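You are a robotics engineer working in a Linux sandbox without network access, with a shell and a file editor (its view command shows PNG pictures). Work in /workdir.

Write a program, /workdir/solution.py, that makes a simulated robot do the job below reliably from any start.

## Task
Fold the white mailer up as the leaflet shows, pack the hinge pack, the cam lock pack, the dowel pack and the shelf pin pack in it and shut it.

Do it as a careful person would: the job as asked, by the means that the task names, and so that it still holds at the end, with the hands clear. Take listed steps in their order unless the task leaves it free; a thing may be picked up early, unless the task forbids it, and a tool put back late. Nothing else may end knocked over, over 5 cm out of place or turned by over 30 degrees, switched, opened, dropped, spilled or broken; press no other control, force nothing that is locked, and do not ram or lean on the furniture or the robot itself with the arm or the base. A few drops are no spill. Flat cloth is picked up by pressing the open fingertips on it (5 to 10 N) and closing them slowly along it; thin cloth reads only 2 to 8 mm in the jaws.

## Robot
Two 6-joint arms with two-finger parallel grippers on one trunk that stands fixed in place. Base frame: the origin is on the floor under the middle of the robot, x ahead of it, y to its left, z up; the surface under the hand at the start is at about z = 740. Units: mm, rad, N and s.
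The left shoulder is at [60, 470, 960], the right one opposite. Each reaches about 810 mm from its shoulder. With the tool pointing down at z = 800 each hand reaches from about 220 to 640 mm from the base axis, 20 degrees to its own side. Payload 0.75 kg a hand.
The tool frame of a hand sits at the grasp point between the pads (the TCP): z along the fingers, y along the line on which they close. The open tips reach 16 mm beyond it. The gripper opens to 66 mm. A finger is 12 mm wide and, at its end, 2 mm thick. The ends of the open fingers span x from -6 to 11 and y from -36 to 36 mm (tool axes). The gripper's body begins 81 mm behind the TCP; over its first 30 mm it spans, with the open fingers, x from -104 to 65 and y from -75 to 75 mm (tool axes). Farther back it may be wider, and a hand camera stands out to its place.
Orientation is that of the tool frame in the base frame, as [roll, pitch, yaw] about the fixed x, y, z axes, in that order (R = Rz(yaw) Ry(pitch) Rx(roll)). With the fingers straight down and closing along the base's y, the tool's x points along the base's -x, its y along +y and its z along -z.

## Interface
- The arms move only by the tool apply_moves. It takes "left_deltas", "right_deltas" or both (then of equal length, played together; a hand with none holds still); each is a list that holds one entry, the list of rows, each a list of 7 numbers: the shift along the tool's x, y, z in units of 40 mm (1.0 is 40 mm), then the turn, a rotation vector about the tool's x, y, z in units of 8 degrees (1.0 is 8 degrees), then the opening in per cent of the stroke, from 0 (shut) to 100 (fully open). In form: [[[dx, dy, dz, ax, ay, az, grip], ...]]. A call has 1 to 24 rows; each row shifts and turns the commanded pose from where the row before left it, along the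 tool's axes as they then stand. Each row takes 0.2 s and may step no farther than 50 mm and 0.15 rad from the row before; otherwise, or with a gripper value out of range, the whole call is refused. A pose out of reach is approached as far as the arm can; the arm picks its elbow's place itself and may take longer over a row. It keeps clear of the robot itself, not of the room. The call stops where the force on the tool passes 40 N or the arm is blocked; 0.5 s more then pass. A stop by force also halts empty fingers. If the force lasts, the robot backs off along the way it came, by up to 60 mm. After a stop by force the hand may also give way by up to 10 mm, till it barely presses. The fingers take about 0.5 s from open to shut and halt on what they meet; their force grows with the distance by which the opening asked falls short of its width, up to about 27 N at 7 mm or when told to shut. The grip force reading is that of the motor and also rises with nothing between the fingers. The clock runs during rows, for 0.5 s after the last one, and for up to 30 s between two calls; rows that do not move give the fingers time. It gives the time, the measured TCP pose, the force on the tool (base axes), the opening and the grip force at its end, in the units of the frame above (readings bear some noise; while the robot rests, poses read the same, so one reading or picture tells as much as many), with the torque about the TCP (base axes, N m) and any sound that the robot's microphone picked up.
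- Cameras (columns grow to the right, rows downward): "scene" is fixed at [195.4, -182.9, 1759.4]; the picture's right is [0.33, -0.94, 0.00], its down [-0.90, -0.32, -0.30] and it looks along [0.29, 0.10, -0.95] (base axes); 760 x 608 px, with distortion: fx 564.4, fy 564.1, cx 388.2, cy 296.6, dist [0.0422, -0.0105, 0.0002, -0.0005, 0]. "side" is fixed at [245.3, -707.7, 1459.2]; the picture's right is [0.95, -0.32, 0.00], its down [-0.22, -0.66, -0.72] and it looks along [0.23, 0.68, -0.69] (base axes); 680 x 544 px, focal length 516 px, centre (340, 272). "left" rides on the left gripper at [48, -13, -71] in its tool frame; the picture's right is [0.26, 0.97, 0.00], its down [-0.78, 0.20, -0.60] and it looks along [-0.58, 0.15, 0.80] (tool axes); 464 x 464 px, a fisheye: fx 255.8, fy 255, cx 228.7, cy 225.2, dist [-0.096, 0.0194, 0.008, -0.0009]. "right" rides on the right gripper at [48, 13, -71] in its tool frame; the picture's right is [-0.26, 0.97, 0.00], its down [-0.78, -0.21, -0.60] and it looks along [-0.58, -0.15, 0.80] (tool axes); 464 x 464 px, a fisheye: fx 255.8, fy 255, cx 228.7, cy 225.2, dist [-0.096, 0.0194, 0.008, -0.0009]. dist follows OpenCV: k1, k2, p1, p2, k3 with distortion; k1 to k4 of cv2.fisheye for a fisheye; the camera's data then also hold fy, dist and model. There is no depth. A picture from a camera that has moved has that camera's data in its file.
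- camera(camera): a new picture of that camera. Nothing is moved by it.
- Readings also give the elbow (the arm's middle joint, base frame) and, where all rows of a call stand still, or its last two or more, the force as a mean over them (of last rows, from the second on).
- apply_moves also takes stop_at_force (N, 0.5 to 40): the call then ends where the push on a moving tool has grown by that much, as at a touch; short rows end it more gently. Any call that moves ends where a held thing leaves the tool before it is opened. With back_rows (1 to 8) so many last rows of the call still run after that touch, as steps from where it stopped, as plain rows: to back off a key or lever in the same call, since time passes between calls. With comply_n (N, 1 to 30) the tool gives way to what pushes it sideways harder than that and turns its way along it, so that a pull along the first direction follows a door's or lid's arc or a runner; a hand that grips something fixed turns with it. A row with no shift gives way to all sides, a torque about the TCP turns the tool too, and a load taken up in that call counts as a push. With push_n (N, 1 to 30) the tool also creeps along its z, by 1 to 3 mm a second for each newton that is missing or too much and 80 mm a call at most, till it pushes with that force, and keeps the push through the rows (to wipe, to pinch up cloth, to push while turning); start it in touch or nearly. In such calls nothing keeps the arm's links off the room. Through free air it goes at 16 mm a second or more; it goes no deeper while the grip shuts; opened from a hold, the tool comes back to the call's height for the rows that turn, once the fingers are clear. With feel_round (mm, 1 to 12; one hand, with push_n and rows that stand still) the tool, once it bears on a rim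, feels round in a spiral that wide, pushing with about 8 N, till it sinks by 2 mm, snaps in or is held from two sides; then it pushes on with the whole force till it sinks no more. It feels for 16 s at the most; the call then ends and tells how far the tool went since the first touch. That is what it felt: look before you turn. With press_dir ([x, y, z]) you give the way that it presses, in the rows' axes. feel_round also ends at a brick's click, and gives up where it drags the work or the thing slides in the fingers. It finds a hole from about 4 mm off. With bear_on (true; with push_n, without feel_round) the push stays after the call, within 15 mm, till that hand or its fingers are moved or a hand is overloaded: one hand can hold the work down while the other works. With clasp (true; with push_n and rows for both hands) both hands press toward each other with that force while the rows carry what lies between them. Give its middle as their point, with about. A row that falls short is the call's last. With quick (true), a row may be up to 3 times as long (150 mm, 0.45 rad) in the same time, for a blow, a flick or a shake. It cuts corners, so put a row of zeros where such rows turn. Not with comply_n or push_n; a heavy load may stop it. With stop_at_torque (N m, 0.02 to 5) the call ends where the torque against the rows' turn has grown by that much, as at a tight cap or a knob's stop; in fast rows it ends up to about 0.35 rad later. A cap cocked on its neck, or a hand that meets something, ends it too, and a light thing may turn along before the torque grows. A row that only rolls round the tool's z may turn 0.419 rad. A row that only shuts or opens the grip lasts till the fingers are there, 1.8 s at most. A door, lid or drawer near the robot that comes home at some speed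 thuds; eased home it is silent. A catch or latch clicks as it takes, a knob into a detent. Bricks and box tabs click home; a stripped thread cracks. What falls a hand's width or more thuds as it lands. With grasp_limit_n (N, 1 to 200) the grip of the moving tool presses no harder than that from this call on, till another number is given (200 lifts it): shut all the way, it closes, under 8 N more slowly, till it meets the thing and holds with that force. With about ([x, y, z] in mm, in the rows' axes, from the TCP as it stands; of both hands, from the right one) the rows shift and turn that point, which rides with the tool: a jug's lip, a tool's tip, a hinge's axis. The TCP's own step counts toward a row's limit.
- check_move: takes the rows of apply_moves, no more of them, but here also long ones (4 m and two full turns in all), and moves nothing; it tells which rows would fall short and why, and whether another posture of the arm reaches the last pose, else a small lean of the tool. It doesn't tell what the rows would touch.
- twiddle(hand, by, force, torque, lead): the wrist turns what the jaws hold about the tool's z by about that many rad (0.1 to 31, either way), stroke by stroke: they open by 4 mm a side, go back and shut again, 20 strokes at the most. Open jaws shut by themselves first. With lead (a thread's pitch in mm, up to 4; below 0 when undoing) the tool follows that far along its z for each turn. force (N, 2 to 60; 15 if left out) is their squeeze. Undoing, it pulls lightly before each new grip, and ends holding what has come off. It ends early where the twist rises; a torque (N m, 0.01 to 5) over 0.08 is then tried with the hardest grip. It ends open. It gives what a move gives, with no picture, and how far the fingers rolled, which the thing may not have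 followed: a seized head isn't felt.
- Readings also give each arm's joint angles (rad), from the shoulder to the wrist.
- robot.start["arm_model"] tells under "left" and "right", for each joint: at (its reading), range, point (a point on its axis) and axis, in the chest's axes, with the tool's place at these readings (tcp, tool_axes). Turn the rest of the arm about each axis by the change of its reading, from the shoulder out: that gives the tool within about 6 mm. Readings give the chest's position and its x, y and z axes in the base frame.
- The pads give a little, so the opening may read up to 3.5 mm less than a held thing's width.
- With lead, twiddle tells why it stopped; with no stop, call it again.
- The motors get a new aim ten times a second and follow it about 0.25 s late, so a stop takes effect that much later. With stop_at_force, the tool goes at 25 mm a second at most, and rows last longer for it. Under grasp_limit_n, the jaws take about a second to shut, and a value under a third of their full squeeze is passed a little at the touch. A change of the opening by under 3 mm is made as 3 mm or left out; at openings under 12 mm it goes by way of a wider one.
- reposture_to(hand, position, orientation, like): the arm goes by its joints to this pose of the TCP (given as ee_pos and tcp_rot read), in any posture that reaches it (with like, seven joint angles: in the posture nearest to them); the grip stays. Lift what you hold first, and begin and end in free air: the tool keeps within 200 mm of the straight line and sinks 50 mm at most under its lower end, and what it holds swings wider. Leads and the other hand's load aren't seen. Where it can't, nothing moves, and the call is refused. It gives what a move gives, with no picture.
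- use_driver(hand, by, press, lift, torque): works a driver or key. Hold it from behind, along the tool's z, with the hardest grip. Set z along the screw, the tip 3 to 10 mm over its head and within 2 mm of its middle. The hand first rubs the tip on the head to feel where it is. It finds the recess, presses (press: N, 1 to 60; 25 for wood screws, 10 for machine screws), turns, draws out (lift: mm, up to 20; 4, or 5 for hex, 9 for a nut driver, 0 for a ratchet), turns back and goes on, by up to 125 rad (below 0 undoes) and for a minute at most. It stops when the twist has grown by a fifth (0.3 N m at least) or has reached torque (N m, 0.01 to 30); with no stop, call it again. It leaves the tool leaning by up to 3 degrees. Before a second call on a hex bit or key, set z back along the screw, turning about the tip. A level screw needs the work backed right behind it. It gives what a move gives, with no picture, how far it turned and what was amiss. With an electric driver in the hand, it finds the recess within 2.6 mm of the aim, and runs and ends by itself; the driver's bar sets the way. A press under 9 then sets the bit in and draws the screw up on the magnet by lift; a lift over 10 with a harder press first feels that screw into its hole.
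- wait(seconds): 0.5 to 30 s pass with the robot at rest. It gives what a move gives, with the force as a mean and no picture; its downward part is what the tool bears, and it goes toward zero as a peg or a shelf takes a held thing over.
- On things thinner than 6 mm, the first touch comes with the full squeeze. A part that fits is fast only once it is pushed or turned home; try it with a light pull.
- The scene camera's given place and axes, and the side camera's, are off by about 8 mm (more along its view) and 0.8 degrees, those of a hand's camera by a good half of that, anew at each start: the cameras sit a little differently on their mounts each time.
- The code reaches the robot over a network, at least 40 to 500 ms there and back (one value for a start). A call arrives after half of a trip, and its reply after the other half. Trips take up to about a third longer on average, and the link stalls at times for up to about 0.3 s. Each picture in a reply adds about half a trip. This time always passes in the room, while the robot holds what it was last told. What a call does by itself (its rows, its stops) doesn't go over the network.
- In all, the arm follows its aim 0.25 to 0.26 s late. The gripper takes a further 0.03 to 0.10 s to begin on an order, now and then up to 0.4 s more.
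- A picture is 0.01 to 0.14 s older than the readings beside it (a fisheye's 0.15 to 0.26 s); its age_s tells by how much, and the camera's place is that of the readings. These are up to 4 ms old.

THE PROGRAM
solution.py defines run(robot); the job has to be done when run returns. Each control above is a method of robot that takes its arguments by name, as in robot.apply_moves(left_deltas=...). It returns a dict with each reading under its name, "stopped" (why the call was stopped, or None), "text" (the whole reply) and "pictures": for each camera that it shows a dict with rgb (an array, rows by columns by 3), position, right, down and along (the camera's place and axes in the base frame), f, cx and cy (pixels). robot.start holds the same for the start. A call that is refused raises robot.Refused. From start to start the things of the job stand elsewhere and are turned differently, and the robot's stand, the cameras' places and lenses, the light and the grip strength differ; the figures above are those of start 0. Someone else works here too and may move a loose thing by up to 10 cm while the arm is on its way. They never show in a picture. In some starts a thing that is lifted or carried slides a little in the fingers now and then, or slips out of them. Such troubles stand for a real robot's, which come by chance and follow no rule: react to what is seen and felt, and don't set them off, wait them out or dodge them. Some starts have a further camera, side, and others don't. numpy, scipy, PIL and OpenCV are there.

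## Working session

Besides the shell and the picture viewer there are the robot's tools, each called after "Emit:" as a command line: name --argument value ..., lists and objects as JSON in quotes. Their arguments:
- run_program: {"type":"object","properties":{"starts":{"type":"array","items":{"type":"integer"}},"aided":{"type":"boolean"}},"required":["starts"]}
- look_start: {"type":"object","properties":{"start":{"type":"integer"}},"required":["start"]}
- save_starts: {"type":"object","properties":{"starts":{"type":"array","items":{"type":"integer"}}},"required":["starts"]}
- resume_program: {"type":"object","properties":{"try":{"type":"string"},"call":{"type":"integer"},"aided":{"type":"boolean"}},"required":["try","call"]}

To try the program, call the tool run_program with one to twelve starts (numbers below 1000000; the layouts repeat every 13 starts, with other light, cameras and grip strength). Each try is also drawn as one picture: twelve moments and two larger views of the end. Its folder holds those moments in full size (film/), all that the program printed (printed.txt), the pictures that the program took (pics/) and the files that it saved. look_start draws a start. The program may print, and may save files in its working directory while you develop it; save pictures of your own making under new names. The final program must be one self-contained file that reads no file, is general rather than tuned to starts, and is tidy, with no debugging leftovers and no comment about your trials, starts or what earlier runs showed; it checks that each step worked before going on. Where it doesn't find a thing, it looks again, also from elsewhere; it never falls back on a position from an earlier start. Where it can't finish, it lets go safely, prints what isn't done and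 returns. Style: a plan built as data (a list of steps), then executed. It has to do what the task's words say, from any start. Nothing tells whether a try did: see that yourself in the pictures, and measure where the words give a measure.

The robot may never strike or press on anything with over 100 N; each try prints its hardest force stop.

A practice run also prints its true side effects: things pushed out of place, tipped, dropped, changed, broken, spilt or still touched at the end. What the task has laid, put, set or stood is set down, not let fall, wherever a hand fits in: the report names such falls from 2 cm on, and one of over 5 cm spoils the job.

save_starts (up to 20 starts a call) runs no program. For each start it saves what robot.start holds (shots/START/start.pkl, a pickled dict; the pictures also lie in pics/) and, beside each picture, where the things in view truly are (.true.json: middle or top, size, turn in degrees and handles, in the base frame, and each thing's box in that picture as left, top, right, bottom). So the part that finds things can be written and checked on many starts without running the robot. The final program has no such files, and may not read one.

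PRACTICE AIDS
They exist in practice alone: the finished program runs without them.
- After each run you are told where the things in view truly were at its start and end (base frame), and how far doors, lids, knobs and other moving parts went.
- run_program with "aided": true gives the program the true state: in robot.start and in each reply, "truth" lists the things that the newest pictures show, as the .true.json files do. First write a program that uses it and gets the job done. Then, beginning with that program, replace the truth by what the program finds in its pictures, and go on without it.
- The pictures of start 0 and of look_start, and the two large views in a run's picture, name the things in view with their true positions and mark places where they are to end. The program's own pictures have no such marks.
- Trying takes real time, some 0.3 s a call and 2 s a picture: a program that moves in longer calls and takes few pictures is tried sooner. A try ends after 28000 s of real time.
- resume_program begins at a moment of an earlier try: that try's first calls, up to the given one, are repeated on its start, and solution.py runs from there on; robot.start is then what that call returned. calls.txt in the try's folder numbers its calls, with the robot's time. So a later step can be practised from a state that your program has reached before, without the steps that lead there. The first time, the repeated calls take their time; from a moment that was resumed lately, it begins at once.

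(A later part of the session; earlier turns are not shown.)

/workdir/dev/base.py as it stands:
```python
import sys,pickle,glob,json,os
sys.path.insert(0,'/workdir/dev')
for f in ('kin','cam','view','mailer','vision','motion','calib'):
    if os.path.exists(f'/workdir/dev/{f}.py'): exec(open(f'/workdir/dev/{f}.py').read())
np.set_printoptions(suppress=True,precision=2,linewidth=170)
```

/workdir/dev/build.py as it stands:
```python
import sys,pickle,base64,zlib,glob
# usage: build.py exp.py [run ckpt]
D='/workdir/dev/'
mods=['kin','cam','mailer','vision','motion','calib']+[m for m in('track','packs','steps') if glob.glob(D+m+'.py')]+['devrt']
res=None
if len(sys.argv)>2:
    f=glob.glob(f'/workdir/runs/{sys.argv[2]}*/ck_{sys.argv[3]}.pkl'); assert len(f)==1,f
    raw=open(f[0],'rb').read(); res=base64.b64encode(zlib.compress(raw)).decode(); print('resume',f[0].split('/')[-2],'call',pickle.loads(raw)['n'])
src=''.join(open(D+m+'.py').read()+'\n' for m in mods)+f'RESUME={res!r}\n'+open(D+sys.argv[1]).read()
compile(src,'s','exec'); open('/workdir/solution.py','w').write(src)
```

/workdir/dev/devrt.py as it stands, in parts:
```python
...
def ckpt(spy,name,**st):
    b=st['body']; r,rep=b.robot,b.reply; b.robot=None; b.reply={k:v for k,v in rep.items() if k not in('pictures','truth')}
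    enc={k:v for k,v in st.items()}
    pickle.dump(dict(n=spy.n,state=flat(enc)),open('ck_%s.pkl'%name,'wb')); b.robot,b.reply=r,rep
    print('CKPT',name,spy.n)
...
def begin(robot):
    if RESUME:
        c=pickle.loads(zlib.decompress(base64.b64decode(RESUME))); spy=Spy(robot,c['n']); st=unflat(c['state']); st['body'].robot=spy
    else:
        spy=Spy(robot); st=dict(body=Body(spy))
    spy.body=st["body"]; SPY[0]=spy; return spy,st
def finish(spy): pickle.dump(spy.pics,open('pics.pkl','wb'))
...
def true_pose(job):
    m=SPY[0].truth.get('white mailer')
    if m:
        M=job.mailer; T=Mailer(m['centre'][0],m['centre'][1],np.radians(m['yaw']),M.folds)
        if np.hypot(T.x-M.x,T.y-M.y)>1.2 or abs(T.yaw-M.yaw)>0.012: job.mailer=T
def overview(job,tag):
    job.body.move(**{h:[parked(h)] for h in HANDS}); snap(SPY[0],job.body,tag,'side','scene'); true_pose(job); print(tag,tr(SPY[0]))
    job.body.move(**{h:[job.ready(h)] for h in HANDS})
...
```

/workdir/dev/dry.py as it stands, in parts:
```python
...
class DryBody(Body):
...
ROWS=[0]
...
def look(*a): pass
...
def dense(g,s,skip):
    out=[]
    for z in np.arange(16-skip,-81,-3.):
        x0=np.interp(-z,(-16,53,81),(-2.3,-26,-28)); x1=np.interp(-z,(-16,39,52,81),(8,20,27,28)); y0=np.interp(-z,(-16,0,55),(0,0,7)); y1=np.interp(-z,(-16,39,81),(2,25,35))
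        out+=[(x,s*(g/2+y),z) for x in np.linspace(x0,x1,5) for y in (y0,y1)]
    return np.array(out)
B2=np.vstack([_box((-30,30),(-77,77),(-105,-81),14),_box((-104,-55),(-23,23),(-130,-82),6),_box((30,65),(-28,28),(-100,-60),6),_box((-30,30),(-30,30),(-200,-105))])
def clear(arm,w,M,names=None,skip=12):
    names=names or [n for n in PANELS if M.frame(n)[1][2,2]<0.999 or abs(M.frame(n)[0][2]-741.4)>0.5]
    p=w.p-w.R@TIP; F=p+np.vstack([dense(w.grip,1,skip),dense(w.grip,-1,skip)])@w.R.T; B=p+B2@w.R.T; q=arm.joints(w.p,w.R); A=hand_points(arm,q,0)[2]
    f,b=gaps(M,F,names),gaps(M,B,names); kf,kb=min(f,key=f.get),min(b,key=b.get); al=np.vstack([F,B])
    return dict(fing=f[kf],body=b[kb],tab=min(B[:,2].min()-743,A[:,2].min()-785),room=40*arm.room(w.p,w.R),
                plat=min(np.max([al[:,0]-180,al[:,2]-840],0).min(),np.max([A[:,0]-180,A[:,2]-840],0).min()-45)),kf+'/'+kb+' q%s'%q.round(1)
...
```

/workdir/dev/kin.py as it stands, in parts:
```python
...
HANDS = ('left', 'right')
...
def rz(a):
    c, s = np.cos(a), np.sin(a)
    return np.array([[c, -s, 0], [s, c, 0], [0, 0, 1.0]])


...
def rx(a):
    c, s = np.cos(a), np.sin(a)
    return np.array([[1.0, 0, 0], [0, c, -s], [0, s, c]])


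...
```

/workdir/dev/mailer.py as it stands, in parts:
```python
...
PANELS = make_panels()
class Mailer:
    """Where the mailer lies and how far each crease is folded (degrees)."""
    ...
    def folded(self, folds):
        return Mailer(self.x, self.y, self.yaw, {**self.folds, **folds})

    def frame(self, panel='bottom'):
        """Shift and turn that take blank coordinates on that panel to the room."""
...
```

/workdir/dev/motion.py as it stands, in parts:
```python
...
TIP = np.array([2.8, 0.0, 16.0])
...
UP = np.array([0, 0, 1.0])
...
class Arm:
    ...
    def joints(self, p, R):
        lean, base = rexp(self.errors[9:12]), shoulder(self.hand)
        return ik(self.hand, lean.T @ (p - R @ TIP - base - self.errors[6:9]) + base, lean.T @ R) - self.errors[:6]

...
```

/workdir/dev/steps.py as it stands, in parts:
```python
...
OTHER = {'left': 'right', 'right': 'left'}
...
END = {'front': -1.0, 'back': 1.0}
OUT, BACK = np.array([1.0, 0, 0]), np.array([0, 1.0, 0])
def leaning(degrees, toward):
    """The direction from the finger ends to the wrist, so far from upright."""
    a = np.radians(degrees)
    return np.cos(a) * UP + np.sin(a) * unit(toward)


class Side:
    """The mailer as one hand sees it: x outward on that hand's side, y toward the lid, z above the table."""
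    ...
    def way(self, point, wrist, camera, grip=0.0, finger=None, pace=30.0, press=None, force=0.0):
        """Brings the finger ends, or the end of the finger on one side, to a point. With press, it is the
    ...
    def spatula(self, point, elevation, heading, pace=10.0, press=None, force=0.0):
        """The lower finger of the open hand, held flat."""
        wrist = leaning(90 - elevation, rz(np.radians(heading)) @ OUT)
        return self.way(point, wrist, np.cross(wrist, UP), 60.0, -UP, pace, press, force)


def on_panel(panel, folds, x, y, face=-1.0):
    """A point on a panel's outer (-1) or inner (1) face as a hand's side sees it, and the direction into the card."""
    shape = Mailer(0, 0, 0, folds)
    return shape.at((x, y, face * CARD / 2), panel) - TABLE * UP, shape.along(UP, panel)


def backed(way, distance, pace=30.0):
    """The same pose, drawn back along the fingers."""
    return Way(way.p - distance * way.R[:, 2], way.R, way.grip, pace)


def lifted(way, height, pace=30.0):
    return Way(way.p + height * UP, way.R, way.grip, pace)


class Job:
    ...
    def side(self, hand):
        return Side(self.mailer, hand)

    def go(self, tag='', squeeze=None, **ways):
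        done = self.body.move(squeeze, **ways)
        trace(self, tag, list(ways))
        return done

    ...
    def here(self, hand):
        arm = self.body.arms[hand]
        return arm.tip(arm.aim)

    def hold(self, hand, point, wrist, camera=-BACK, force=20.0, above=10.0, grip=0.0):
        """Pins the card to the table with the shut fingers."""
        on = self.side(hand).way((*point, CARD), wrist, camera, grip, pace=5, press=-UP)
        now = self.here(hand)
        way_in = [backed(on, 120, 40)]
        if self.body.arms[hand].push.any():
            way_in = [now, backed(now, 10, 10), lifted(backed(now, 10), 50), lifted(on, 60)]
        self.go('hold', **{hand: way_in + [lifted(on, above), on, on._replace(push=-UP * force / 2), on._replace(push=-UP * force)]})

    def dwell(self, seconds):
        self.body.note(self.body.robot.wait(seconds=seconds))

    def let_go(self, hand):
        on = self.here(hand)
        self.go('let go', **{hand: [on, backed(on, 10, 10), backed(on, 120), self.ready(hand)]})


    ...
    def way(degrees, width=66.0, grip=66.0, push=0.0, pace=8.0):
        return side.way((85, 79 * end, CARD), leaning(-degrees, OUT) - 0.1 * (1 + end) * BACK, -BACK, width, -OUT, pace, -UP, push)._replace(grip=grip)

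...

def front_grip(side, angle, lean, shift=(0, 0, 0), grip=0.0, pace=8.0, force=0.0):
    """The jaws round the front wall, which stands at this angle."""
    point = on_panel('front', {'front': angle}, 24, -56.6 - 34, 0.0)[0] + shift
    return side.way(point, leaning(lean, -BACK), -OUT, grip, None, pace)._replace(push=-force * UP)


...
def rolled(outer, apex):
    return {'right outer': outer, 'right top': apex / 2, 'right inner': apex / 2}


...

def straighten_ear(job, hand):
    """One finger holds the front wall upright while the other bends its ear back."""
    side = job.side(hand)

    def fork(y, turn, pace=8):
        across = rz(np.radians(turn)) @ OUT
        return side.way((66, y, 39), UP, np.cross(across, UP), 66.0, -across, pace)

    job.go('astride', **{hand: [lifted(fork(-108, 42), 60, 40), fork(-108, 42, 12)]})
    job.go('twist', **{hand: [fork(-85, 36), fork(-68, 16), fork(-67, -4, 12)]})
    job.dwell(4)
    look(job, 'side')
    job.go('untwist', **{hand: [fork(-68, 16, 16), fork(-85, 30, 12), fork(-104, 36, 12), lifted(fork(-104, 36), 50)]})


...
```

Emit:
resume_program --try "029_start0" --call 95 --aided true

```text
start 0: the program ran to its end; ended at 483 s after 20 calls; force stops 0; side effects: none; picture: runs/038_start0/film.png
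truly, at the start (base frame, mm): white mailer middle [339.0, -84.0, 741.0], turned -121.0 degrees; hinge pack middle [683.0, 164.0, 751.0], turned 13.0 degrees; white mailer inside top [342.0, -86.0, 743.0], turned -121.0 degrees; cam lock pack middle [479.0, 331.0, 749.0], turned 121.0 degrees; dowel pack middle [385.0, -405.0, 749.0], turned -13.0 degrees; shelf pin pack middle [567.0, -364.0, 748.0], turned 8.0 degrees; white mailer left front ear middle [329.0, 62.0, 741.0], turned to -0.0 degrees (shut 90.0, open 0.0); white mailer left outer wall middle [406.0, 25.0, 741.0], turned to -0.0 degrees (shut 90.0, open 0.0); white mailer left wall top middle [423.0, 53.0, 741.0], turned to 0.0 degrees (shut 90.0, open 0.0); white mailer left inner wall middle [440.0, 81.0, 741.0], turned to 0.0 degrees (shut 90.0, open 0.0); white mailer front wall middle [266.0, -39.0, 741.0], turned to 0.0 degrees (shut 90.0, open 0.0); white mailer right back ear middle [348.0, -231.0, 741.0], turned to 0.0 degrees (shut 90.0, open 0.0); white mailer left back ear middle [474.0, -26.0, 741.0], turned to 0.0 degrees (shut 90.0, open 0.0); white mailer right outer wall middle [272.0, -193.0, 741.0], turned to -0.0 degrees (shut 90.0, open 0.0); white mailer right lid wing middle [428.0, -266.0, 741.0], turned to 0.0 degrees (shut 90.0, open 0.0); white mailer back wall middle [412.0, -129.0, 741.0], turned to -0.0 degrees (shut 90.0, open 0.0)
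truly, at the end (base frame, mm): white mailer middle [351.0, -7.0, 742.0], turned -104.0 degrees; hinge pack middle [683.0, 164.0, 751.0], turned 13.0 degrees; white mailer inside top [355.0, -8.0, 743.0], turned -104.0 degrees; cam lock pack middle [479.0, 331.0, 749.0], turned 121.0 degrees; dowel pack middle [385.0, -405.0, 749.0], turned -13.0 degrees; shelf pin pack middle [567.0, -364.0, 748.0], turned 8.0 degrees; white mailer left inner wall middle [398.0, 180.0, 742.0], turned to 0.0 degrees (shut 90.0, open 0.0); white mailer right inner wall middle [304.0, -194.0, 742.0], turned to 0.0 degrees (shut 90.0, open 0.0); white mailer right wall top middle [312.0, -163.0, 742.0], turned to 0.2 degrees (shut 90.0, open 0.0); white mailer left wall top middle [390.0, 149.0, 742.0], turned to 0.2 degrees (shut 90.0, open 0.0); white mailer right front ear middle [262.0, -108.0, 769.0], turned to -7.1 degrees (shut 90.0, open 0.0); white mailer left front ear middle [317.0, 124.0, 769.0], turned to -12.9 degrees (shut 90.0, open 0.0); white mailer right outer wall middle [320.0, -131.0, 742.0], turned to 0.0 degrees (shut 90.0, open 0.0); white mailer left outer wall middle [382.0, 117.0, 742.0], turned to 0.0 degrees (shut 90.0, open 0.0); white mailer right back ear middle [404.0, -144.0, 742.0], turned to 0.9 degrees (shut 90.0, open 0.0); white mailer left back ear middle [462.0, 89.0, 742.0], turned to 0.1 degrees (shut 90.0, open 0.0)
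truly, parts that move: white mailer left front ear turns from 90 (shut) to 0 (open) degrees: -0 at the start, -34.9 to 22 on the way, -12.9 at the end; white mailer left outer wall turns from 90 (shut) to 0 (open) degrees: -0 at the start, -0 to -0 on the way, 0 at the end; white mailer left wall top turns from 90 (shut) to 0 (open) degrees: 0 at the start, 0 to 0.3 on the way, 0.2 at the end; white mailer left inner wall turns from 90 (shut) to 0 (open) degrees: 0 at the start, 0 to 0 on the way, 0 at the end; white mailer front wall turns from 90 (shut) to 0 (open) degrees: 0 at the start, 0 to 143.2 on the way, 85.2 at the end; white mailer right back ear turns from 90 (shut) to 0 (open) degrees: 0 at the start, 0 to 0.9 on the way, 0.9 at the end; white mailer left back ear turns from 90 (shut) to 0 (open) degrees: 0 at the start, 0 to 0.1 on the way, 0.1 at the end; white mailer right outer wall turns from 90 (shut) to 0 (open) degrees: -0 at the start, -0 to 0.5 on the way, 0 at the end
96 rdy | l [-250.   -30.1  147.9] e[-0.  -0.1 -2.1] F[-1.  -5.5  0.2] o0 | r [250.4 -28.7 150.8] e[0.4 1.3 0.8] F[ 3.6 -2.1  0.2] o0  M[350.0, -7.0, 741.0] -104.0 t0 lfe=22 rbe=1 rfe=1
97 hold | r [35.3 24.3  4. ] e[ 0.3  0.3 -1.1] F[-0.   1.7 22.1] o0  M[350.0, -7.0, 741.0] -104.0 t0 fw=54 rbe=1 rfe=1 rlw=1
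98 astride | l [-91.1 -85.8  37.7] e[-0.6  0.1 -1.3] F[0.8 0.4 1.3] o66  M[350.0, -7.0, 741.0] -104.0 t0 fw=54 lfe=22 rbe=1 rfe=1
100 twist | l [-92.5 -66.8  48.2] e[6.4 2.5 9.2] F[4.8 2.  6.1] o66  M[350.0, -8.0, 741.0] -104.0 t0 fw=90 lfe=-35 rbe=1 rfe=1
103 untwist | l [-94.  -83.4  88.5] e[-1.3  1.2 -0.5] F[-1.2 -0.8 -2.6] o66  M[350.0, -8.0, 741.0] -104.0 t0 fw=58 lfe=-8 rbe=1 rfe=1
105 before | l [ -30.9 -113.4   32.1] e[-2.9  0.6 -1.9] F[1.2 1.  2.2] o0  M[350.0, -8.0, 741.0] -104.0 t0 fw=57 lfe=-8 rbe=1 rfe=1
106 front over | l [-32.6 -32.7  41.7] e[-4.6  4.  -2.5] F[-2.5 -8.1  3.1] o0  M[350.0, -8.0, 741.0] -104.0 t0 fw=124 lfe=-8 rbe=1 rfe=1
107 front over | l [-32.  -21.6  33.3] e[-4.   1.8 -1.6] F[-4.7 -9.8  8.6] o0  M[350.0, -8.0, 741.0] -104.0 t0 fw=141 lfe=-13 rbe=1 rfe=-10
110 front ease | l [-251.3  -29.6  150.8] e[-1.3  0.4  0.8] F[-0.5 -0.6 -2.9] o0  M[350.0, -8.0, 741.0] -104.0 t0 fw=85 rbe=1 rfe=-7 rlw=1
111 let go | r [249.7 -30.3 151.7] e[-0.3 -0.3  1.7] F[-2.9  1.1 -0.5] o0  M[351.0, -7.0, 742.0] -104.0 t0 lfe=-13 rbe=1 rfe=-7
setfront M[351.0, -7.0, 742.0] -104.0 t0 lfe=-13 rbe=1 rfe=-7
CKPT setfront 115
```

```bash
cd /workdir/dev; cp steps.py ../tmp/steps_old2.py; cat > ../tmp/d3.py <<'EOF'
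exec(open('/workdir/dev/dry.py').read())
F={'front':85,'back':83}
M=Mailer(370,0,np.radians(-90),F); b=DryBody(); side=Side(M,'right'); arm=b.arms['right']; ls=Side(M,'left'); larm=b.arms['left']
def head(d): return rz(np.radians(d))@OUT
def show(label,arm,w,M,skip=12):
    d,s=clear(arm,w,M,skip=skip); print(label,{k:round(v) for k,v in d.items()},s)
def pts(w): 
    p=w.p-w.R@TIP; return p+np.vstack([dense(w.grip,1,0)[::5],dense(w.grip,-1,0)[::5],B2[::2]])@w.R.T
def hh(a,b): return np.linalg.norm(pts(a)[:,None]-pts(b)[None],axis=2).min()
EARS={'%s %s ear'%(s,w):88 for s in HANDS for w in END}
if __name__=='__main__':
  for wall,heads in (('back',(8,0,-15,-30,-42,-48)),('front',(-12,-12,-10,-5,0,0))):
    for angle,h in zip((-12,30,65,95,125,148),heads):
        name='right %s ear'%wall
        S=M.folded({name:angle,**({'right back ear':88} if wall=='front' else {})})
        point,normal=on_panel(name,S.folds,95+40,END[wall]*(56.6+26))
        wrist=leaning(45,head(h)); w=side.way(point,wrist,np.cross(wrist,UP),press=normal)
        show('%s %d'%(wall,angle),arm,w,S); pin=ls.way((25,-5,3),leaning(17,(0.5,-0.85,0)),-OUT); print('     hands %.0f'%hh(w,pin))
  show('pin',larm,pin,M.folded({**EARS,'left outer':52}))
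EOF
python3 ../tmp/d3.py
```

```text
back -12 {'fing': -1, 'body': 9, 'tab': 37, 'room': 19, 'plat': 160} right back ear/right wing q[ 0.4  0.7  1.7  1.1  0.9 -0.5]
     hands 145
back 30 {'fing': -1, 'body': 11, 'tab': 40, 'room': 22, 'plat': 141} right back ear/right wing q[ 0.5  0.6  1.9  1.3  0.7 -0.6]
     hands 134
back 65 {'fing': 1, 'body': 21, 'tab': 42, 'room': 14, 'plat': 113} right back ear/right wing q[ 0.6  0.6  2.   1.8  0.5 -0.8]
     hands 112
back 95 {'fing': 3, 'body': 13, 'tab': 43, 'room': 7, 'plat': 77} right back ear/right front ear q[ 0.8  0.5  2.1  2.5  0.3 -1.1]
     hands 76
back 125 {'fing': 5, 'body': 5, 'tab': 43, 'room': 0, 'plat': 70} right back ear/front q[ 0.9  0.6  2.  -3.   0.2 -1.6]
     hands 41
back 148 {'fing': 5, 'body': -1, 'tab': 41, 'room': 3, 'plat': 69} right back ear/right front ear q[ 0.9  0.6  2.  -2.6  0.2 -2. ]
     hands 23
front -12 {'fing': -1, 'body': 64, 'tab': 37, 'room': 16, 'plat': 35} right front ear/right front ear q[ 0.7  0.5  2.4  2.2  0.6 -1.2]
     hands 125
front 30 {'fing': -1, 'body': 67, 'tab': 40, 'room': 15, 'plat': 64} right front ear/right front ear q[ 0.7  0.5  2.3  2.1  0.5 -1.1]
     hands 123
front 65 {'fing': 3, 'body': 47, 'tab': 41, 'room': 15, 'plat': 82} right front ear/right wing q[ 0.7  0.5  2.2  1.9  0.5 -0.9]
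     hands 108
front 95 {'fing': 4, 'body': 18, 'tab': 42, 'room': 16, 'plat': 99} right front ear/right wing q[ 0.7  0.6  2.1  1.7  0.5 -0.8]
     hands 90
front 125 {'fing': 3, 'body': 2, 'tab': 42, 'room': 17, 'plat': 105} right front ear/right wing q[ 0.7  0.6  2.   1.6  0.6 -0.7]
     hands 72
front 148 {'fing': 1, 'body': 0, 'tab': 41, 'room': 16, 'plat': 95} right front ear/right wing q[ 0.7  0.6  2.   1.6  0.6 -0.7]
     hands 61
pin {'fing': 9, 'body': 7, 'tab': 68, 'room': 12, 'plat': 79} front/left inner q[ 1.   0.8  1.5 -0.2  0.6  2.7]
```

```bash
cd /workdir/dev; cat > ../tmp/d4.py <<'EOF'
__name__='x'; exec(open('/workdir/tmp/d3.py').read())
import itertools
for wall in ('back','front'):
  name='right %s ear'%wall
  for angle in (-12,40,95,148):
    S=M.folded({name:angle,**({'right back ear':88} if wall=='front' else {})})
    point,normal=on_panel(name,S.folds,95+40,END[wall]*(56.6+28))
    res=[]
    names=[n for n in PANELS if n!=name and (S.frame(n)[1][2,2]<0.999) and not n.startswith('left')]
    for lean,h,cam in itertools.product((0,15,30,42),(0,-30,-60,-90),(180,225,270,135)):
        if lean==0 and h: continue
        wrist=leaning(lean,head(h)); w=side.way(point,wrist,head(cam),press=normal)
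        d,s=clear(arm,w,S,names); res.append((min(d['fing']+8,d['body'],d['tab'],d['room']*1.5,d['plat']),lean,h,cam,{k:round(v) for k,v in d.items()},s))
    res.sort(key=lambda r:-r[0]); print(wall,angle)
    for r in res[:(7 if wall=='back' else 5)]: print('   %.0f lean %d head %d cam %d'%r[:4],r[5])
EOF
time python3 ../tmp/d4.py
```

```text
back -12
   17 lean 42 head 0 cam 135 right wing/right wing q[0.5 0.7 1.8 1.2 0.7 2. ]
   15 lean 42 head 0 cam 225 right wing/right wing q[0.5 0.7 1.7 1.2 0.7 0.2]
   9 lean 42 head -30 cam 180 right wing/right wing q[0.6 0.6 2.  1.9 0.3 0.2]
   7 lean 42 head -30 cam 270 right wing/right wing q[ 0.6  0.6  2.   1.9  0.3 -1.1]
   7 lean 42 head -30 cam 225 right wing/right wing q[ 0.6  0.6  2.   1.9  0.3 -0.5]
   6 lean 42 head 0 cam 270 right wing/right wing q[ 0.5  0.7  1.7  1.2  0.7 -0.5]
   6 lean 42 head -60 cam 180 right wing/right wing q[ 0.8  0.6  2.  -2.3  0.2 -1.8]
back 40
   18 lean 30 head -90 cam 135 right wing/right wing q[ 1.   0.6  1.8 -0.8  0.6 -2.4]
   11 lean 30 head -90 cam 225 right wing/right front ear q[ 0.9  0.6  1.8 -0.8  0.6  2.5]
   10 lean 42 head -90 cam 180 right front ear/right front ear q[ 1.   0.6  1.9 -1.3  0.6 -2.6]
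   10 lean 42 head -30 cam 180 right wing/right wing q[0.7 0.5 2.1 2.1 0.3 0. ]
   9 lean 42 head -30 cam 225 right wing/right wing q[ 0.7  0.5  2.1  2.1  0.3 -0.7]
   9 lean 42 head -30 cam 135 right wing/right wing q[0.7 0.5 2.1 2.2 0.3 1. ]
   9 lean 42 head -30 cam 270 right wing/right front ear q[ 0.7  0.5  2.1  2.1  0.3 -1.3]
back 95
   26 lean 30 head -90 cam 135 front/front q[ 1.   0.6  1.8 -0.8  0.7 -2.4]
   14 lean 42 head -90 cam 180 front/front q[ 1.1  0.6  1.8 -1.2  0.7 -2.6]
   12 lean 30 head -90 cam 270 front/front q[ 1.   0.6  1.7 -0.8  0.7  1.6]
   12 lean 30 head -90 cam 225 front/front q[ 1.   0.6  1.7 -0.8  0.7  2.5]
   11 lean 42 head -90 cam 135 right front ear/front q[ 1.1  0.6  1.8 -1.2  0.7 -2. ]
   10 lean 42 head -60 cam 135 right front ear/right front ear q[ 1.   0.5  2.1 -2.   0.3 -1.2]
   10 lean 42 head -60 cam 180 front/front q[ 1.   0.5  2.1 -2.   0.3 -2. ]
back 148
   21 lean 30 head -90 cam 135 back/lid q[ 1.   0.7  1.6 -0.7  0.7 -2.4]
   11 lean 42 head -90 cam 135 front/front q[ 1.1  0.7  1.7 -1.1  0.7 -2.1]
   11 lean 42 head -90 cam 180 front/front q[ 1.1  0.7  1.7 -1.1  0.7 -2.8]
   11 lean 30 head -60 cam 135 back/right wing q[ 1.   0.6  1.8 -0.6  0.4 -2.5]
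   8 lean 30 head -90 cam 225 back/front q[ 1.   0.7  1.6 -0.7  0.7  2.4]
   7 lean 30 head -60 cam 225 back/right wing q[ 0.9  0.6  1.7 -0.6  0.4  2.3]
   5 lean 42 head -60 cam 135 front/right front ear q[ 1.   0.6  1.9 -1.7  0.3 -1.4]
front -12
   32 lean 0 head 0 cam 180 front/front q[1.  0.5 1.8 0.  0.8 2.5]
   27 lean 0 head 0 cam 270 front/right wing q[1.  0.5 1.8 0.  0.8 1. ]
   26 lean 15 head -90 cam 270 front/front q[ 1.1  0.5  2.  -0.4  0.6  1.4]
   26 lean 0 head 0 cam 225 front/front q[1.  0.5 1.8 0.  0.8 1.7]
   25 lean 42 head 0 cam 180 front/right wing q[0.7 0.5 2.3 1.7 0.6 0.6]
front 40
   30 lean 0 head 0 cam 180 front/right wing q[0.9 0.6 1.7 0.  0.9 2.5]
   30 lean 15 head -90 cam 225 front/front q[ 1.   0.5  1.9 -0.4  0.7  2.1]
   29 lean 0 head 0 cam 225 front/right wing q[0.9 0.6 1.7 0.  0.9 1.7]
   26 lean 15 head 0 cam 225 front/right wing q[0.8 0.5 1.9 0.3 0.6 1.3]
   26 lean 42 head 0 cam 225 front/right wing q[ 0.6  0.5  2.2  1.6  0.6 -0.1]
front 95
   24 lean 15 head -60 cam 225 front/lid q[ 0.9  0.5  1.8 -0.2  0.6  1.9]
   24 lean 15 head -30 cam 225 right back ear/right wing q[0.9 0.5 1.8 0.1 0.5 1.6]
   23 lean 15 head -60 cam 180 front/right wing q[ 1.   0.5  1.8 -0.2  0.6  2.7]
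   23 lean 15 head -30 cam 180 right back ear/right wing q[0.9 0.5 1.8 0.1 0.5 2.4]
   20 lean 30 head 0 cam 135 right back ear/right wing q[0.7 0.5 1.9 0.9 0.5 2.4]
front 148
   20 lean 0 head 0 cam 180 front/lid q[1.  0.7 1.5 0.  1.  2.5]
   18 lean 15 head 0 cam 180 front/right wing q[0.9 0.6 1.7 0.3 0.7 2.3]
   16 lean 30 head 0 cam 180 front/right wing q[0.8 0.6 1.9 0.9 0.5 1.7]
   15 lean 15 head -60 cam 270 front/right wing q[ 1.   0.6  1.7 -0.2  0.6  1.2]
   15 lean 15 head -90 cam 270 front/lid q[ 1.1  0.6  1.6 -0.3  0.8  1.3]
real	0m2.936s
user	0m3.083s
sys	0m0.052s
```

```bash
cd /workdir/dev; cat > ../tmp/d4.py <<'EOF'
__name__='x'; exec(open('/workdir/tmp/d3.py').read())
import itertools
wall='back'; name='right back ear'
res=[]
for lean,h,cam in itertools.product((42,46,50,54),(8,0,-8,-15),(225,240,255,270,120,135)):
    r=[]
    for angle in (-14,40,75,102):
        S=M.folded({name:angle}); point,normal=on_panel(name,S.folds,95+41,56.6+26)
        names=['right wing','lid','back','front','right front ear']
        wrist=leaning(lean,head(h)); w=side.way(point,wrist,head(cam),press=normal)
        d,s=clear(arm,w,S,names); r.append((min(d['fing']+8,d['body'],d['tab'],d['room']*1.5,d['plat']),{k:round(v) for k,v in d.items()},s))
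    res.append((min(x[0] for x in r),lean,h,cam,r))
res.sort(key=lambda r:-r[0])
for r in res[:6]: print('%.0f lean %d head %d cam %d'%r[:4],[round(x[0]) for x in r[4]],r[4][-1][1:])
EOF
time python3 ../tmp/d4.py
```

```text
18 lean 50 head -8 cam 255 [19, 24, 18, 19] ({'fing': 22, 'body': 19, 'tab': 31, 'room': 18, 'plat': 108}, 'right wing/right wing q[ 0.6  0.6  2.   1.8  0.6 -0.8]')
18 lean 50 head -15 cam 240 [19, 27, 20, 18] ({'fing': 26, 'body': 18, 'tab': 29, 'room': 16, 'plat': 101}, 'right wing/right wing q[ 0.6  0.6  2.   2.   0.5 -0.8]')
17 lean 54 head 0 cam 270 [17, 22, 20, 19] ({'fing': 19, 'body': 19, 'tab': 24, 'room': 22, 'plat': 124}, 'right wing/right wing q[ 0.6  0.7  1.9  1.7  0.8 -0.9]')
16 lean 50 head -8 cam 270 [20, 24, 29, 16] ({'fing': 27, 'body': 16, 'tab': 31, 'room': 18, 'plat': 108}, 'right wing/right wing q[ 0.6  0.6  2.   1.8  0.6 -0.9]')
15 lean 54 head -8 cam 270 [15, 20, 22, 17] ({'fing': 27, 'body': 17, 'tab': 22, 'room': 21, 'plat': 109}, 'right wing/right front ear q[ 0.6  0.6  2.   1.9  0.7 -1.1]')
15 lean 54 head -8 cam 255 [15, 20, 22, 17] ({'fing': 23, 'body': 17, 'tab': 22, 'room': 21, 'plat': 109}, 'right wing/right front ear q[ 0.6  0.6  2.   1.9  0.7 -0.9]')
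real	0m2.333s
user	0m2.494s
sys	0m0.036s
```

```bash
cd /workdir/dev; cat > ../tmp/d4.py <<'EOF'
__name__='x'; exec(open('/workdir/tmp/d3.py').read())
import itertools
def rw(outer,apex,lean,grip):
    point,normal=on_panel('right inner',rolled(outer,apex),208,-8)
    return side.way(point,leaning(lean,OUT)-0.09*BACK,BACK,grip,-OUT,8,normal)
ROLL=((40,0,18,66),(70,5,18,66),(90,15,18,66),(90,50,18,66),(90,90,18,66),(90,120,16,62),(90,150,8,42),(90,168,2,26))
E={**{'left %s ear'%w:75 for w in END},**{'right %s ear'%w:90 for w in END},'left outer':52}
for r in ROLL:
    S=M.folded({**E,**rolled(*r[:2])}); show(str(r),arm,rw(*r),S)
states=[M.folded({**E,**rolled(*r[:2])}) for r in ROLL[3:6]]
near=[rw(*r) for r in ROLL[3:6]]
res=[]
for x,y,lean,h,cam in itertools.product((10,30,50),(-5,-15),(10,18,26),(0,-30,-60),(90,120,150,180)):
    w=ls.way((x,y,3),leaning(lean,head(h)),head(cam))
    d,s=clear(larm,w,states[1]); m=min(d['fing']+8,d['body'],d['tab'],d['room']*1.5,d['plat'])
    if m<12: continue
    for S in states[::2]: m=min(m,clear(larm,w,S)[0]['body'])
    g=[hh(w,n) for n in near]
    res.append((min(m,min(g)-10),x,y,lean,h,cam,np.round(g),{k:round(v) for k,v in d.items()},s))
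res.sort(key=lambda r:-r[0])
for r in res[:10]: print('%.0f at %d %d lean %d head %d cam %d'%r[:6],*r[6:])
EOF
time python3 ../tmp/d4.py
```

```text
(40, 0, 18, 66) {'fing': 1, 'body': 64, 'tab': 122, 'room': 6, 'plat': 65} right inner/right inner q[ 0.6  0.3  2.1  0.4  0.5 -2.9]
(70, 5, 18, 66) {'fing': 2, 'body': 52, 'tab': 157, 'room': 16, 'plat': 71} right inner/right wing q[ 0.7  0.3  2.   0.3  0.6 -2.7]
(90, 15, 18, 66) {'fing': 2, 'body': 42, 'tab': 163, 'room': 20, 'plat': 77} right inner/right wing q[ 0.8  0.3  1.9  0.3  0.7 -2.5]
(90, 50, 18, 66) {'fing': 9, 'body': 29, 'tab': 149, 'room': 20, 'plat': 67} right inner/right wing q[ 0.8  0.4  1.8  0.2  0.6 -2.5]
(90, 90, 18, 66) {'fing': 11, 'body': 23, 'tab': 119, 'room': 18, 'plat': 65} right inner/right wing q[ 0.9  0.5  1.8  0.2  0.6 -2.5]
(90, 120, 16, 62) {'fing': 8, 'body': 21, 'tab': 100, 'room': 17, 'plat': 63} right inner/right wing q[ 0.9  0.6  1.8  0.2  0.6 -2.4]
(90, 150, 8, 42) {'fing': 4, 'body': 20, 'tab': 93, 'room': 22, 'plat': 63} right inner/right wing q[ 0.9  0.6  1.7  0.   0.7 -2.3]
(90, 168, 2, 26) {'fing': 2, 'body': 20, 'tab': 93, 'room': 23, 'plat': 63} right inner/right wing q[ 0.9  0.7  1.6 -0.1  0.8 -2.2]
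17 at 50 -15 lean 10 head -30 cam 90 [49. 33. 31.] {'fing': 10, 'body': 17, 'tab': 73, 'room': 20, 'plat': 56} left front ear/left inner q[ 1.   0.7  1.5  0.   0.7 -2.2]
16 at 50 -5 lean 10 head -60 cam 90 [43. 26. 26.] {'fing': 15, 'body': 20, 'tab': 76, 'room': 19, 'plat': 57} left front ear/lid q[ 1.   0.7  1.5 -0.1  0.8 -2.1]
16 at 50 -15 lean 10 head -60 cam 90 [43. 26. 27.] {'fing': 8, 'body': 23, 'tab': 76, 'room': 20, 'plat': 47} front/left inner q[ 1.   0.7  1.5 -0.1  0.7 -2.1]
15 at 30 -5 lean 18 head -30 cam 90 [42. 26. 25.] {'fing': 15, 'body': 16, 'tab': 67, 'room': 15, 'plat': 57} front/left inner q[ 1.   0.7  1.6  0.1  0.5 -2.2]
15 at 50 -5 lean 10 head -60 cam 120 [47. 32. 28.] {'fing': 9, 'body': 15, 'tab': 78, 'room': 18, 'plat': 60} front/lid q[ 1.   0.7  1.5 -0.1  0.7 -2.6]
15 at 50 -15 lean 10 head 0 cam 90 [51. 35. 32.] {'fing': 11, 'body': 15, 'tab': 70, 'room': 19, 'plat': 68} left front ear/left inner q[ 0.9  0.7  1.5  0.2  0.8 -2.3]
14 at 50 -5 lean 10 head -30 cam 90 [49. 33. 31.] {'fing': 12, 'body': 14, 'tab': 73, 'room': 19, 'plat': 66} left front ear/left wing q[ 0.9  0.7  1.5  0.   0.7 -2.2]
14 at 30 -15 lean 18 head 0 cam 90 [46. 30. 30.] {'fing': 16, 'body': 14, 'tab': 64, 'room': 19, 'plat': 68} front/left inner q[ 0.9  0.7  1.5  0.3  0.6 -2.5]
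13 at 30 -5 lean 18 head -30 cam 120 [47. 32. 25.] {'fing': 8, 'body': 13, 'tab': 61, 'room': 13, 'plat': 60} front/left inner q[ 1.   0.7  1.6  0.1  0.5 -2.7]
13 at 30 -15 lean 18 head -30 cam 90 [42. 26. 25.] {'fing': 5, 'body': 17, 'tab': 67, 'room': 15, 'plat': 47} front/left inner q[ 1.   0.7  1.6  0.   0.5 -2.2]
real	0m5.392s
user	0m5.292s
sys	0m0.289s
```

```bash
cd /workdir/dev; python3 - <<'EOF'
s=open('steps.py').read()
a=s.index('def front_grip'); b=s.index('def straighten_ear')
keep=s[b:]
s=s[:a]+keep+'''

def front_grip(side, pivot=56.6, tilt=0.0, grip=0.0, pace=10.0, rise=0.0):
    """The jaws round the upright front wall, with the mailer tilted up about a line across it."""
    turn, line = rx(-np.radians(tilt)), pivot * BACK
    point = on_panel('front', {'front': 86}, 24, -56.6 - 36, 0.0)[0] + rise * UP
    return side.way(line + turn @ (point - line), turn @ leaning(4, -BACK), -OUT, grip, None, pace)


def lift_front(job, hand, pivot, degrees, goal=None):
    """Lifts the mailer by its front wall, so that a finger can get under its flaps. Gives the way down again."""
    side = job.side(hand)
    around = front_grip(side, grip=44.0, pace=12)
    job.go('around', **{hand: job.toward(hand, lifted(around, 70, 40)) + [around]})
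    pinch = [around._replace(grip=20.0)] * 2 + [around._replace(grip=0.0)] * 3
    if goal is not None:
        job.mailer = Mailer(*goal, job.mailer.folds)
        side = job.side(hand)
    arc = [front_grip(side, pivot, tilt, pace=12) for tilt in np.linspace(0, degrees, 4)[1:]]
    job.go('lift', **{hand: pinch + arc})
    off = front_grip(side, grip=40.0)
    return arc[-2::-1] + [front_grip(side, rise=8), front_grip(side, pace=3), off._replace(grip=14.0), off, off, lifted(off, 60, 20)]


def shift_mailer(job, hand, goal):
    job.go('lower', **{hand: lift_front(job, hand, 56.6, 8, goal) + [job.ready(hand)]})


def raise_back(job, hand='right'):
    """Bends the back wall so far over that it springs back to upright."""
    side, other = job.side(hand), OTHER[hand]
    way_down = lift_front(job, other, 277, 22)
    job.go('under', **{hand: [side.spatula((x, y, z), 33, 12, pace) for x, y, z, pace in (
        (140, 250, 70, 40), (105, 240, 6, 15), (62, 234, 4, 8))]})
    look(job, 'side')
    job.go('lower', **{other: way_down})
    job.hold(other, (0, -14), leaning(24, (1, -0.7, 0)), BACK, 26)

    def sweep(angle, pace, force):
        point, normal = on_panel('lid', {'back': angle, 'lid': 4.0 * force}, 60, np.interp(angle, (60, 120), (236, 216)))
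        return side.spatula(point, np.interp(angle, (5, 60, 100, 140), (33, 15, 15, 30)),
                            np.interp(angle, (10, 80, 140), (12, 25, 10)), pace, normal, force)

    for part in ((10, 20, 30), (45, 60), (75, 90)):
        job.go('back up', **{hand: [sweep(a, 16, 2.2) for a in part]})
    job.go('back ease', **{hand: [sweep(a, 25, 0) for a in (75, 60, 45, 36)]})
    job.let_go(other)
    job.hold(other, (178, 5), leaning(27, OUT), -OUT, 20, grip=60.0)
    job.go('back over', **{hand: [sweep(a, 16, np.interp(a, (45, 90), (0, 2.4))) for a in (45, 60, 75, 90, 105, 120, 133, 145)]})
    job.dwell(12)
    job.go('back ease', **{hand: [sweep(a, 25, 0) for a in (135, 120, 105, 90, 76)] + [backed(sweep(76, 20, 0), 110, 30), job.ready(hand)]})
    job.let_go(other)
    job.mailer = job.mailer.folded({'back': 83})


def hold_floor(job, hand, x=42.0, force=20.0):
    job.hold(hand, (x, -8), leaning(13, (1, -0.8, 0)), BACK, force)


def turn_ear(job, hand, wall):
    side, end, name = job.side(hand), END[wall], 'right %s ear' % wall

    def behind(angle, force, pace=9):
        point, normal = on_panel(name, {wall: job.mailer.folds[wall], name: angle}, 95 + 39, end * (56.6 + 25))
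        return side.way(point, leaning(50, (1, -0.14, 0)), (-0.26, -1, 0), pace=pace, press=normal, force=force)

    job.go('ear in', **{hand: job.toward(hand, backed(behind(-26, 0), 70, 40)) + [behind(-26, 0, 20)] + [behind(a, 2.0) for a in (0, 25, 50, 75, 100)]})
    job.dwell(5)
    job.go('ear back', **{hand: [behind(a, 0, 16) for a in (75, 45)] + [backed(behind(45, 0), 70)]})
    job.mailer = job.mailer.folded({'%s %s ear' % (hand, wall): 60})


def turn_ears(job, hand):
    hold_floor(job, OTHER[hand], 25)
    for wall in ('back', 'front'):
        turn_ear(job, hand, wall)
    job.go('away', **{hand: [job.ready(hand)]})
    job.let_go(OTHER[hand])


def raise_side(job, hand):
    side = job.side(hand)
    way_down = lift_front(job, OTHER[hand], 56.6, 20)
    job.go('under', **{hand: [side.spatula((x, -10, z), 33, 0, pace) for x, z, pace in ((260, 70, 40), (240, 7, 15), (200, 5, 8))]})
    job.go('lower', **{OTHER[hand]: way_down + [job.ready(OTHER[hand])]})
    hold_floor(job, OTHER[hand], 0)

    def sweep(angle, pace, force):
        point, normal = on_panel('right outer', {'right outer': angle}, 200, -10)
        return side.spatula(point, 33, 0, pace, normal, force)

    for part in ((15, 30), (45, 60), (75,), (92,)):
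        job.go('side up', **{hand: [sweep(a, 12, 3) for a in part]})
    job.dwell(4)
    job.go('side ease', **{hand: [sweep(a, 20, 0) for a in (75, 60, 40)] + [backed(sweep(40, 20, 0), 40, 20), job.ready(hand)]})
    job.let_go(OTHER[hand])
    job.mailer = job.mailer.folded({hand + ' outer': 46})


def rolled(outer, apex):
    return {'right outer': outer, 'right top': apex / 2, 'right inner': apex / 2}


def roll_side(job, hand):
    """The inner finger takes the side flap over the ears, and the jaws squeeze it till its tabs click home."""
    side = job.side(hand)

    def over(outer, apex, lean, grip=66.0, force=4.0):
        point, normal = on_panel('right inner', rolled(outer, apex), 208, -8)
        return side.way(point, leaning(lean, OUT) - 0.09 * BACK, BACK, grip, -OUT, 8, normal, force)

    hold_floor(job, OTHER[hand])
    behind = over(26, 0, 12, force=0)
    job.go('behind', **{hand: job.toward(hand, lifted(behind, 70)) + [behind]})
    for part in ([over(48, 0, 14, force=0), over(70, 5, 16, force=1.5), over(90, 15, 18)], [over(90, 40, 18)], [over(90, 65, 18)], [over(90, 95, 18)]):
        job.go('roll', **{hand: part})
    job.let_go(OTHER[hand])
    for part in ([over(90, 120, 16, 62)], [over(90, 145, 9, 46)], [over(90, 165, 3, 28)]):
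        job.go('roll', **{hand: part})
    look(job, hand)
    astride = side.way((95, -8, 16), UP - 0.09 * BACK, BACK, 16.0, pace=3)
    job.go('squeeze', **{hand: [astride] + [astride._replace(grip=0.0)] * 3})
    look(job, hand)
    free = astride._replace(grip=30.0)
    job.go('open', **{hand: [free] * 3})
    job.go('up', **{hand: [backed(free, 90, 15)] + job.away(hand, free)})
    job.mailer = job.mailer.folded({hand + ' outer': 90, hand + ' top': 90, hand + ' inner': 90})
'''
s=s.replace('''        way_in = [backed(on, 120, 40)]
''','''        way_in = self.toward(hand, backed(on, 120, 40))
''').replace("backed(on, 120), self.ready(hand)]})","backed(on, 120)] + self.away(hand, on)})")
s=s.replace('''    def hold(self''','''    def toward(self, hand, way):
        """The way to a pose; a wrist that has far to turn does so beside the mailer."""
        arm = self.body.arms[hand]
        if np.max(np.abs(arm.joints(way.p, way.R) - arm.aim)[3:]) < 1.3:
            return [way]
        return self.away(hand, self.here(hand))[:1] + [way._replace(p=self.ready(hand).p, pace=40), way]

    def away(self, hand, way):
        ready = self.ready(hand)
        return [ready._replace(R=way.R), ready]

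    def hold(self''')
open('steps.py','w').write(s)
EOF
cat > ../tmp/d2.py <<'EOF'
exec(open('/workdir/dev/dry.py').read())
Job.dwell=lambda *a:None
F={'front':85,'left front ear':-12}
job=Job(DryBody(),Mailer(350,-5,np.radians(-104),F))
job.go('rdy',**{h:[job.ready(h)] for h in HANDS})
raise_back(job); shift_mailer(job,'left',(370,0,np.radians(-90))); turn_ears(job,'left'); raise_side(job,'left'); roll_side(job,'right')
print(ROWS)
EOF
python3 ../tmp/d2.py | cut -c1-200
```

```text
rdy          l+r rows   7 room 0.75(j2) step 0.13 table 212 plat  69 hands 390 body - fingers -
around       l rows  28 room 0.54(j1) step 0.15 table 111 plat  31 hands 163 body - fingers -
lift         l rows  26 room 0.31(j1) step 0.07 table 111 plat  31 hands 157 body - fingers 0 front
under        r rows  19 room 0.19(j1) step 0.20 table  17 plat  95 hands 138 body - fingers -
lower        l rows  31 room 0.35(j1) step 0.07 table 111 plat  31 hands 178 body - fingers 0 front
   UNREACHABLE left [381. 245. 890.] [0.46 0.05 2.13 0.44 0.7  3.1 ]
hold         l rows  65 room -0.04(j5) step 0.15 table  60 plat  27 hands 187 body 6 left front ear fingers 2 front
back up      r rows   7 room 0.22(j1) step 0.03 table  31 plat 162 hands 179 body - fingers -
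back up      r rows   6 room 0.44(j1) step 0.04 table 109 plat 175 hands 137 body - fingers -
back up      r rows   6 room 0.61(j1) step 0.06 table 146 plat 147 hands  69 body - fingers -
back ease    r rows   9 room 0.39(j1) step 0.09 table  98 plat 166 hands  86 body - fingers -
   UNREACHABLE left [381. 245. 890.] [0.46 0.05 2.13 0.44 0.7  3.1 ]
let go       l rows  68 room -0.04(j5) step 0.15 table  60 plat  27 hands 180 body 6 left front ear fingers 1 front
hold         l rows  25 room 0.59(j1) step 0.11 table  44 plat 137 hands 257 body - fingers -
back over    r rows  27 room 0.41(j1) step 0.06 table  91 plat  23 hands 198 body - fingers -
back ease    r rows  24 room 0.63(j1) step 0.16 table 101 plat  33 hands 198 body - fingers -
let go       l rows  22 room 0.59(j1) step 0.11 table  44 plat 137 hands 388 body - fingers -
around       l rows  28 room 0.54(j1) step 0.15 table 111 plat  31 hands 163 body - fingers -
lift         l rows  16 room 0.41(j5) step 0.03 table 111 plat  31 hands 179 body - fingers 0 front
lower        l rows  33 room 0.36(j5) step 0.15 table 111 plat  46 hands 160 body - fingers 0 front
hold         r rows  41 room 0.46(j1) step 0.13 table  77 plat  54 hands 185 body 23 lid fingers -
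ear in       l rows  24 room 0.51(j1) step 0.16 table  25 plat 110 hands  84 body 14 left wing fingers 0 left back ear
ear back     l rows   7 room 0.60(j1) step 0.07 table  31 plat 111 hands  93 body 17 left wing fingers -
ear in       l rows  22 room 0.57(j2) step 0.13 table  26 plat  25 hands  84 body 23 left front ear fingers 0 left front ear
ear back     l rows   6 room 0.63(j4) step 0.09 table  30 plat  70 hands  98 body - fingers -
away         l rows  11 room 0.74(j4) step 0.17 table  83 plat  78 hands 152 body - fingers -
let go       r rows  35 room 0.46(j1) step 0.13 table  77 plat  53 hands 186 body 23 lid fingers -
around       r rows  28 room 0.36(j5) step 0.16 table 111 plat  46 hands 163 body - fingers -
lift         r rows  16 room 0.36(j1) step 0.04 table 111 plat  46 hands 173 body 9 lid fingers 0 front
under        l rows  19 room 0.61(j1) step 0.18 table  18 plat 109 hands 153 body - fingers -
lower        r rows  39 room 0.36(j5) step 0.15 table 111 plat  46 hands 142 body 14 lid fingers 0 front
hold         r rows  37 room 0.40(j1) step 0.16 table  77 plat  54 hands 121 body 22 front fingers -
side up      l rows   5 room 0.64(j1) step 0.04 table  29 plat 107 hands  95 body - fingers -
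side up      l rows   6 room 0.77(j1) step 0.03 table  72 plat 117 hands  62 body - fingers -
side up      l rows   3 room 0.81(j4) step 0.02 table 106 plat 118 hands  41 body - fingers -
side up      l rows   3 room 0.76(j4) step 0.02 table 114 plat 118 hands  19 body - fingers -
side ease    l rows  17 room 0.78(j4) step 0.19 table  79 plat 112 hands  28 body - fingers -
let go       r rows  35 room 0.40(j1) step 0.16 table  77 plat  53 hands 161 body 22 front fingers -
hold         l rows  36 room 0.50(j1) step 0.14 table  77 plat  54 hands 202 body 23 lid fingers -
behind       r rows  34 room 0.32(j5) step 0.13 table 111 plat  65 hands 162 body - fingers -
roll         r rows  18 room 0.33(j5) step 0.02 table 116 plat  65 hands  70 body - fingers -
roll         r rows   3 room 0.55(j5) step 0.02 table 158 plat  69 hands  50 body - fingers -
roll         r rows   3 room 0.59(j5) step 0.02 table 142 plat  67 hands  35 body 27 right wing fingers -
roll         r rows   4 room 0.58(j4) step 0.02 table 118 plat  65 hands  27 body 24 right wing fingers -
let go       l rows  34 room 0.50(j1) step 0.14 table  77 plat  53 hands  27 body 23 lid fingers -
roll         r rows   3 room 0.57(j4) step 0.01 table 103 plat  63 hands 252 body 22 right wing fingers -
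roll         r rows   6 room 0.59(j4) step 0.03 table  97 plat  63 hands 251 body 21 right wing fingers -
roll         r rows   4 room 0.57(j1) step 0.03 table  96 plat  63 hands 249 body 21 right wing fingers -
squeeze      r rows   9 room 0.55(j1) step 0.01 table  94 plat  63 hands 248 body 21 lid fingers -
open         r rows   3 room 0.55(j1) step 0.00 table  94 plat  63 hands 249 body 21 lid fingers -
up           r rows  33 room 0.58(j1) step 0.12 table 109 plat  62 hands 216 body 24 lid fingers -
[991]
```

```bash
cd /workdir/dev; sed -i 's/job.hold(other, (0, -14), leaning(24, (1, -0.7, 0)), BACK, 26)/job.hold(other, (0, -15), leaning(14, (1, -0.7, 0)), BACK, 26)/; s/for part in ((10, 20, 30), (45, 60), (75, 90)):/for part in ((10, 20, 30), (45, 60), (75, 86)):/' steps.py; python3 ../tmp/d2.py | cut -c1-200 | sed -n 5,12p
cat > exp22.py <<'EOF'
def run(robot):
    spy,st=begin(robot); b=st['body']; job=Job(b,st['M'].folded({'front':85}))
    try:
        raise_back(job); true_pose(job); ckpt(spy,'back',body=b,M=job.mailer)
        shift_mailer(job,'left',(370,0,np.radians(-90))); overview(job,'sq'); ckpt(spy,'sq',body=b,M=job.mailer)
        turn_ears(job,'left'); true_pose(job); turn_ears(job,'right')
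        overview(job,'ears'); ckpt(spy,'ears',body=b,M=job.mailer)
    finally: finish(spy)
EOF
python3 build.py exp22.py 038 setfront
```

```text
lower        l rows  31 room 0.35(j1) step 0.07 table 111 plat  31 hands 178 body - fingers 0 front
hold         l rows  54 room 0.09(j5) step 0.15 table  76 plat  36 hands 173 body 19 front fingers 9 front
back up      r rows   7 room 0.22(j1) step 0.03 table  31 plat 162 hands 168 body - fingers -
back up      r rows   6 room 0.44(j1) step 0.04 table 109 plat 175 hands 120 body - fingers -
back up      r rows   6 room 0.61(j1) step 0.04 table 146 plat 159 hands  66 body - fingers -
back ease    r rows   9 room 0.39(j1) step 0.07 table  98 plat 166 hands  80 body - fingers -
let go       l rows  34 room 0.09(j5) step 0.13 table  76 plat  35 hands 168 body 19 front fingers 9 front
hold         l rows  25 room 0.59(j1) step 0.11 table  44 plat 137 hands 257 body - fingers -
resume 038_start0 call 115
```

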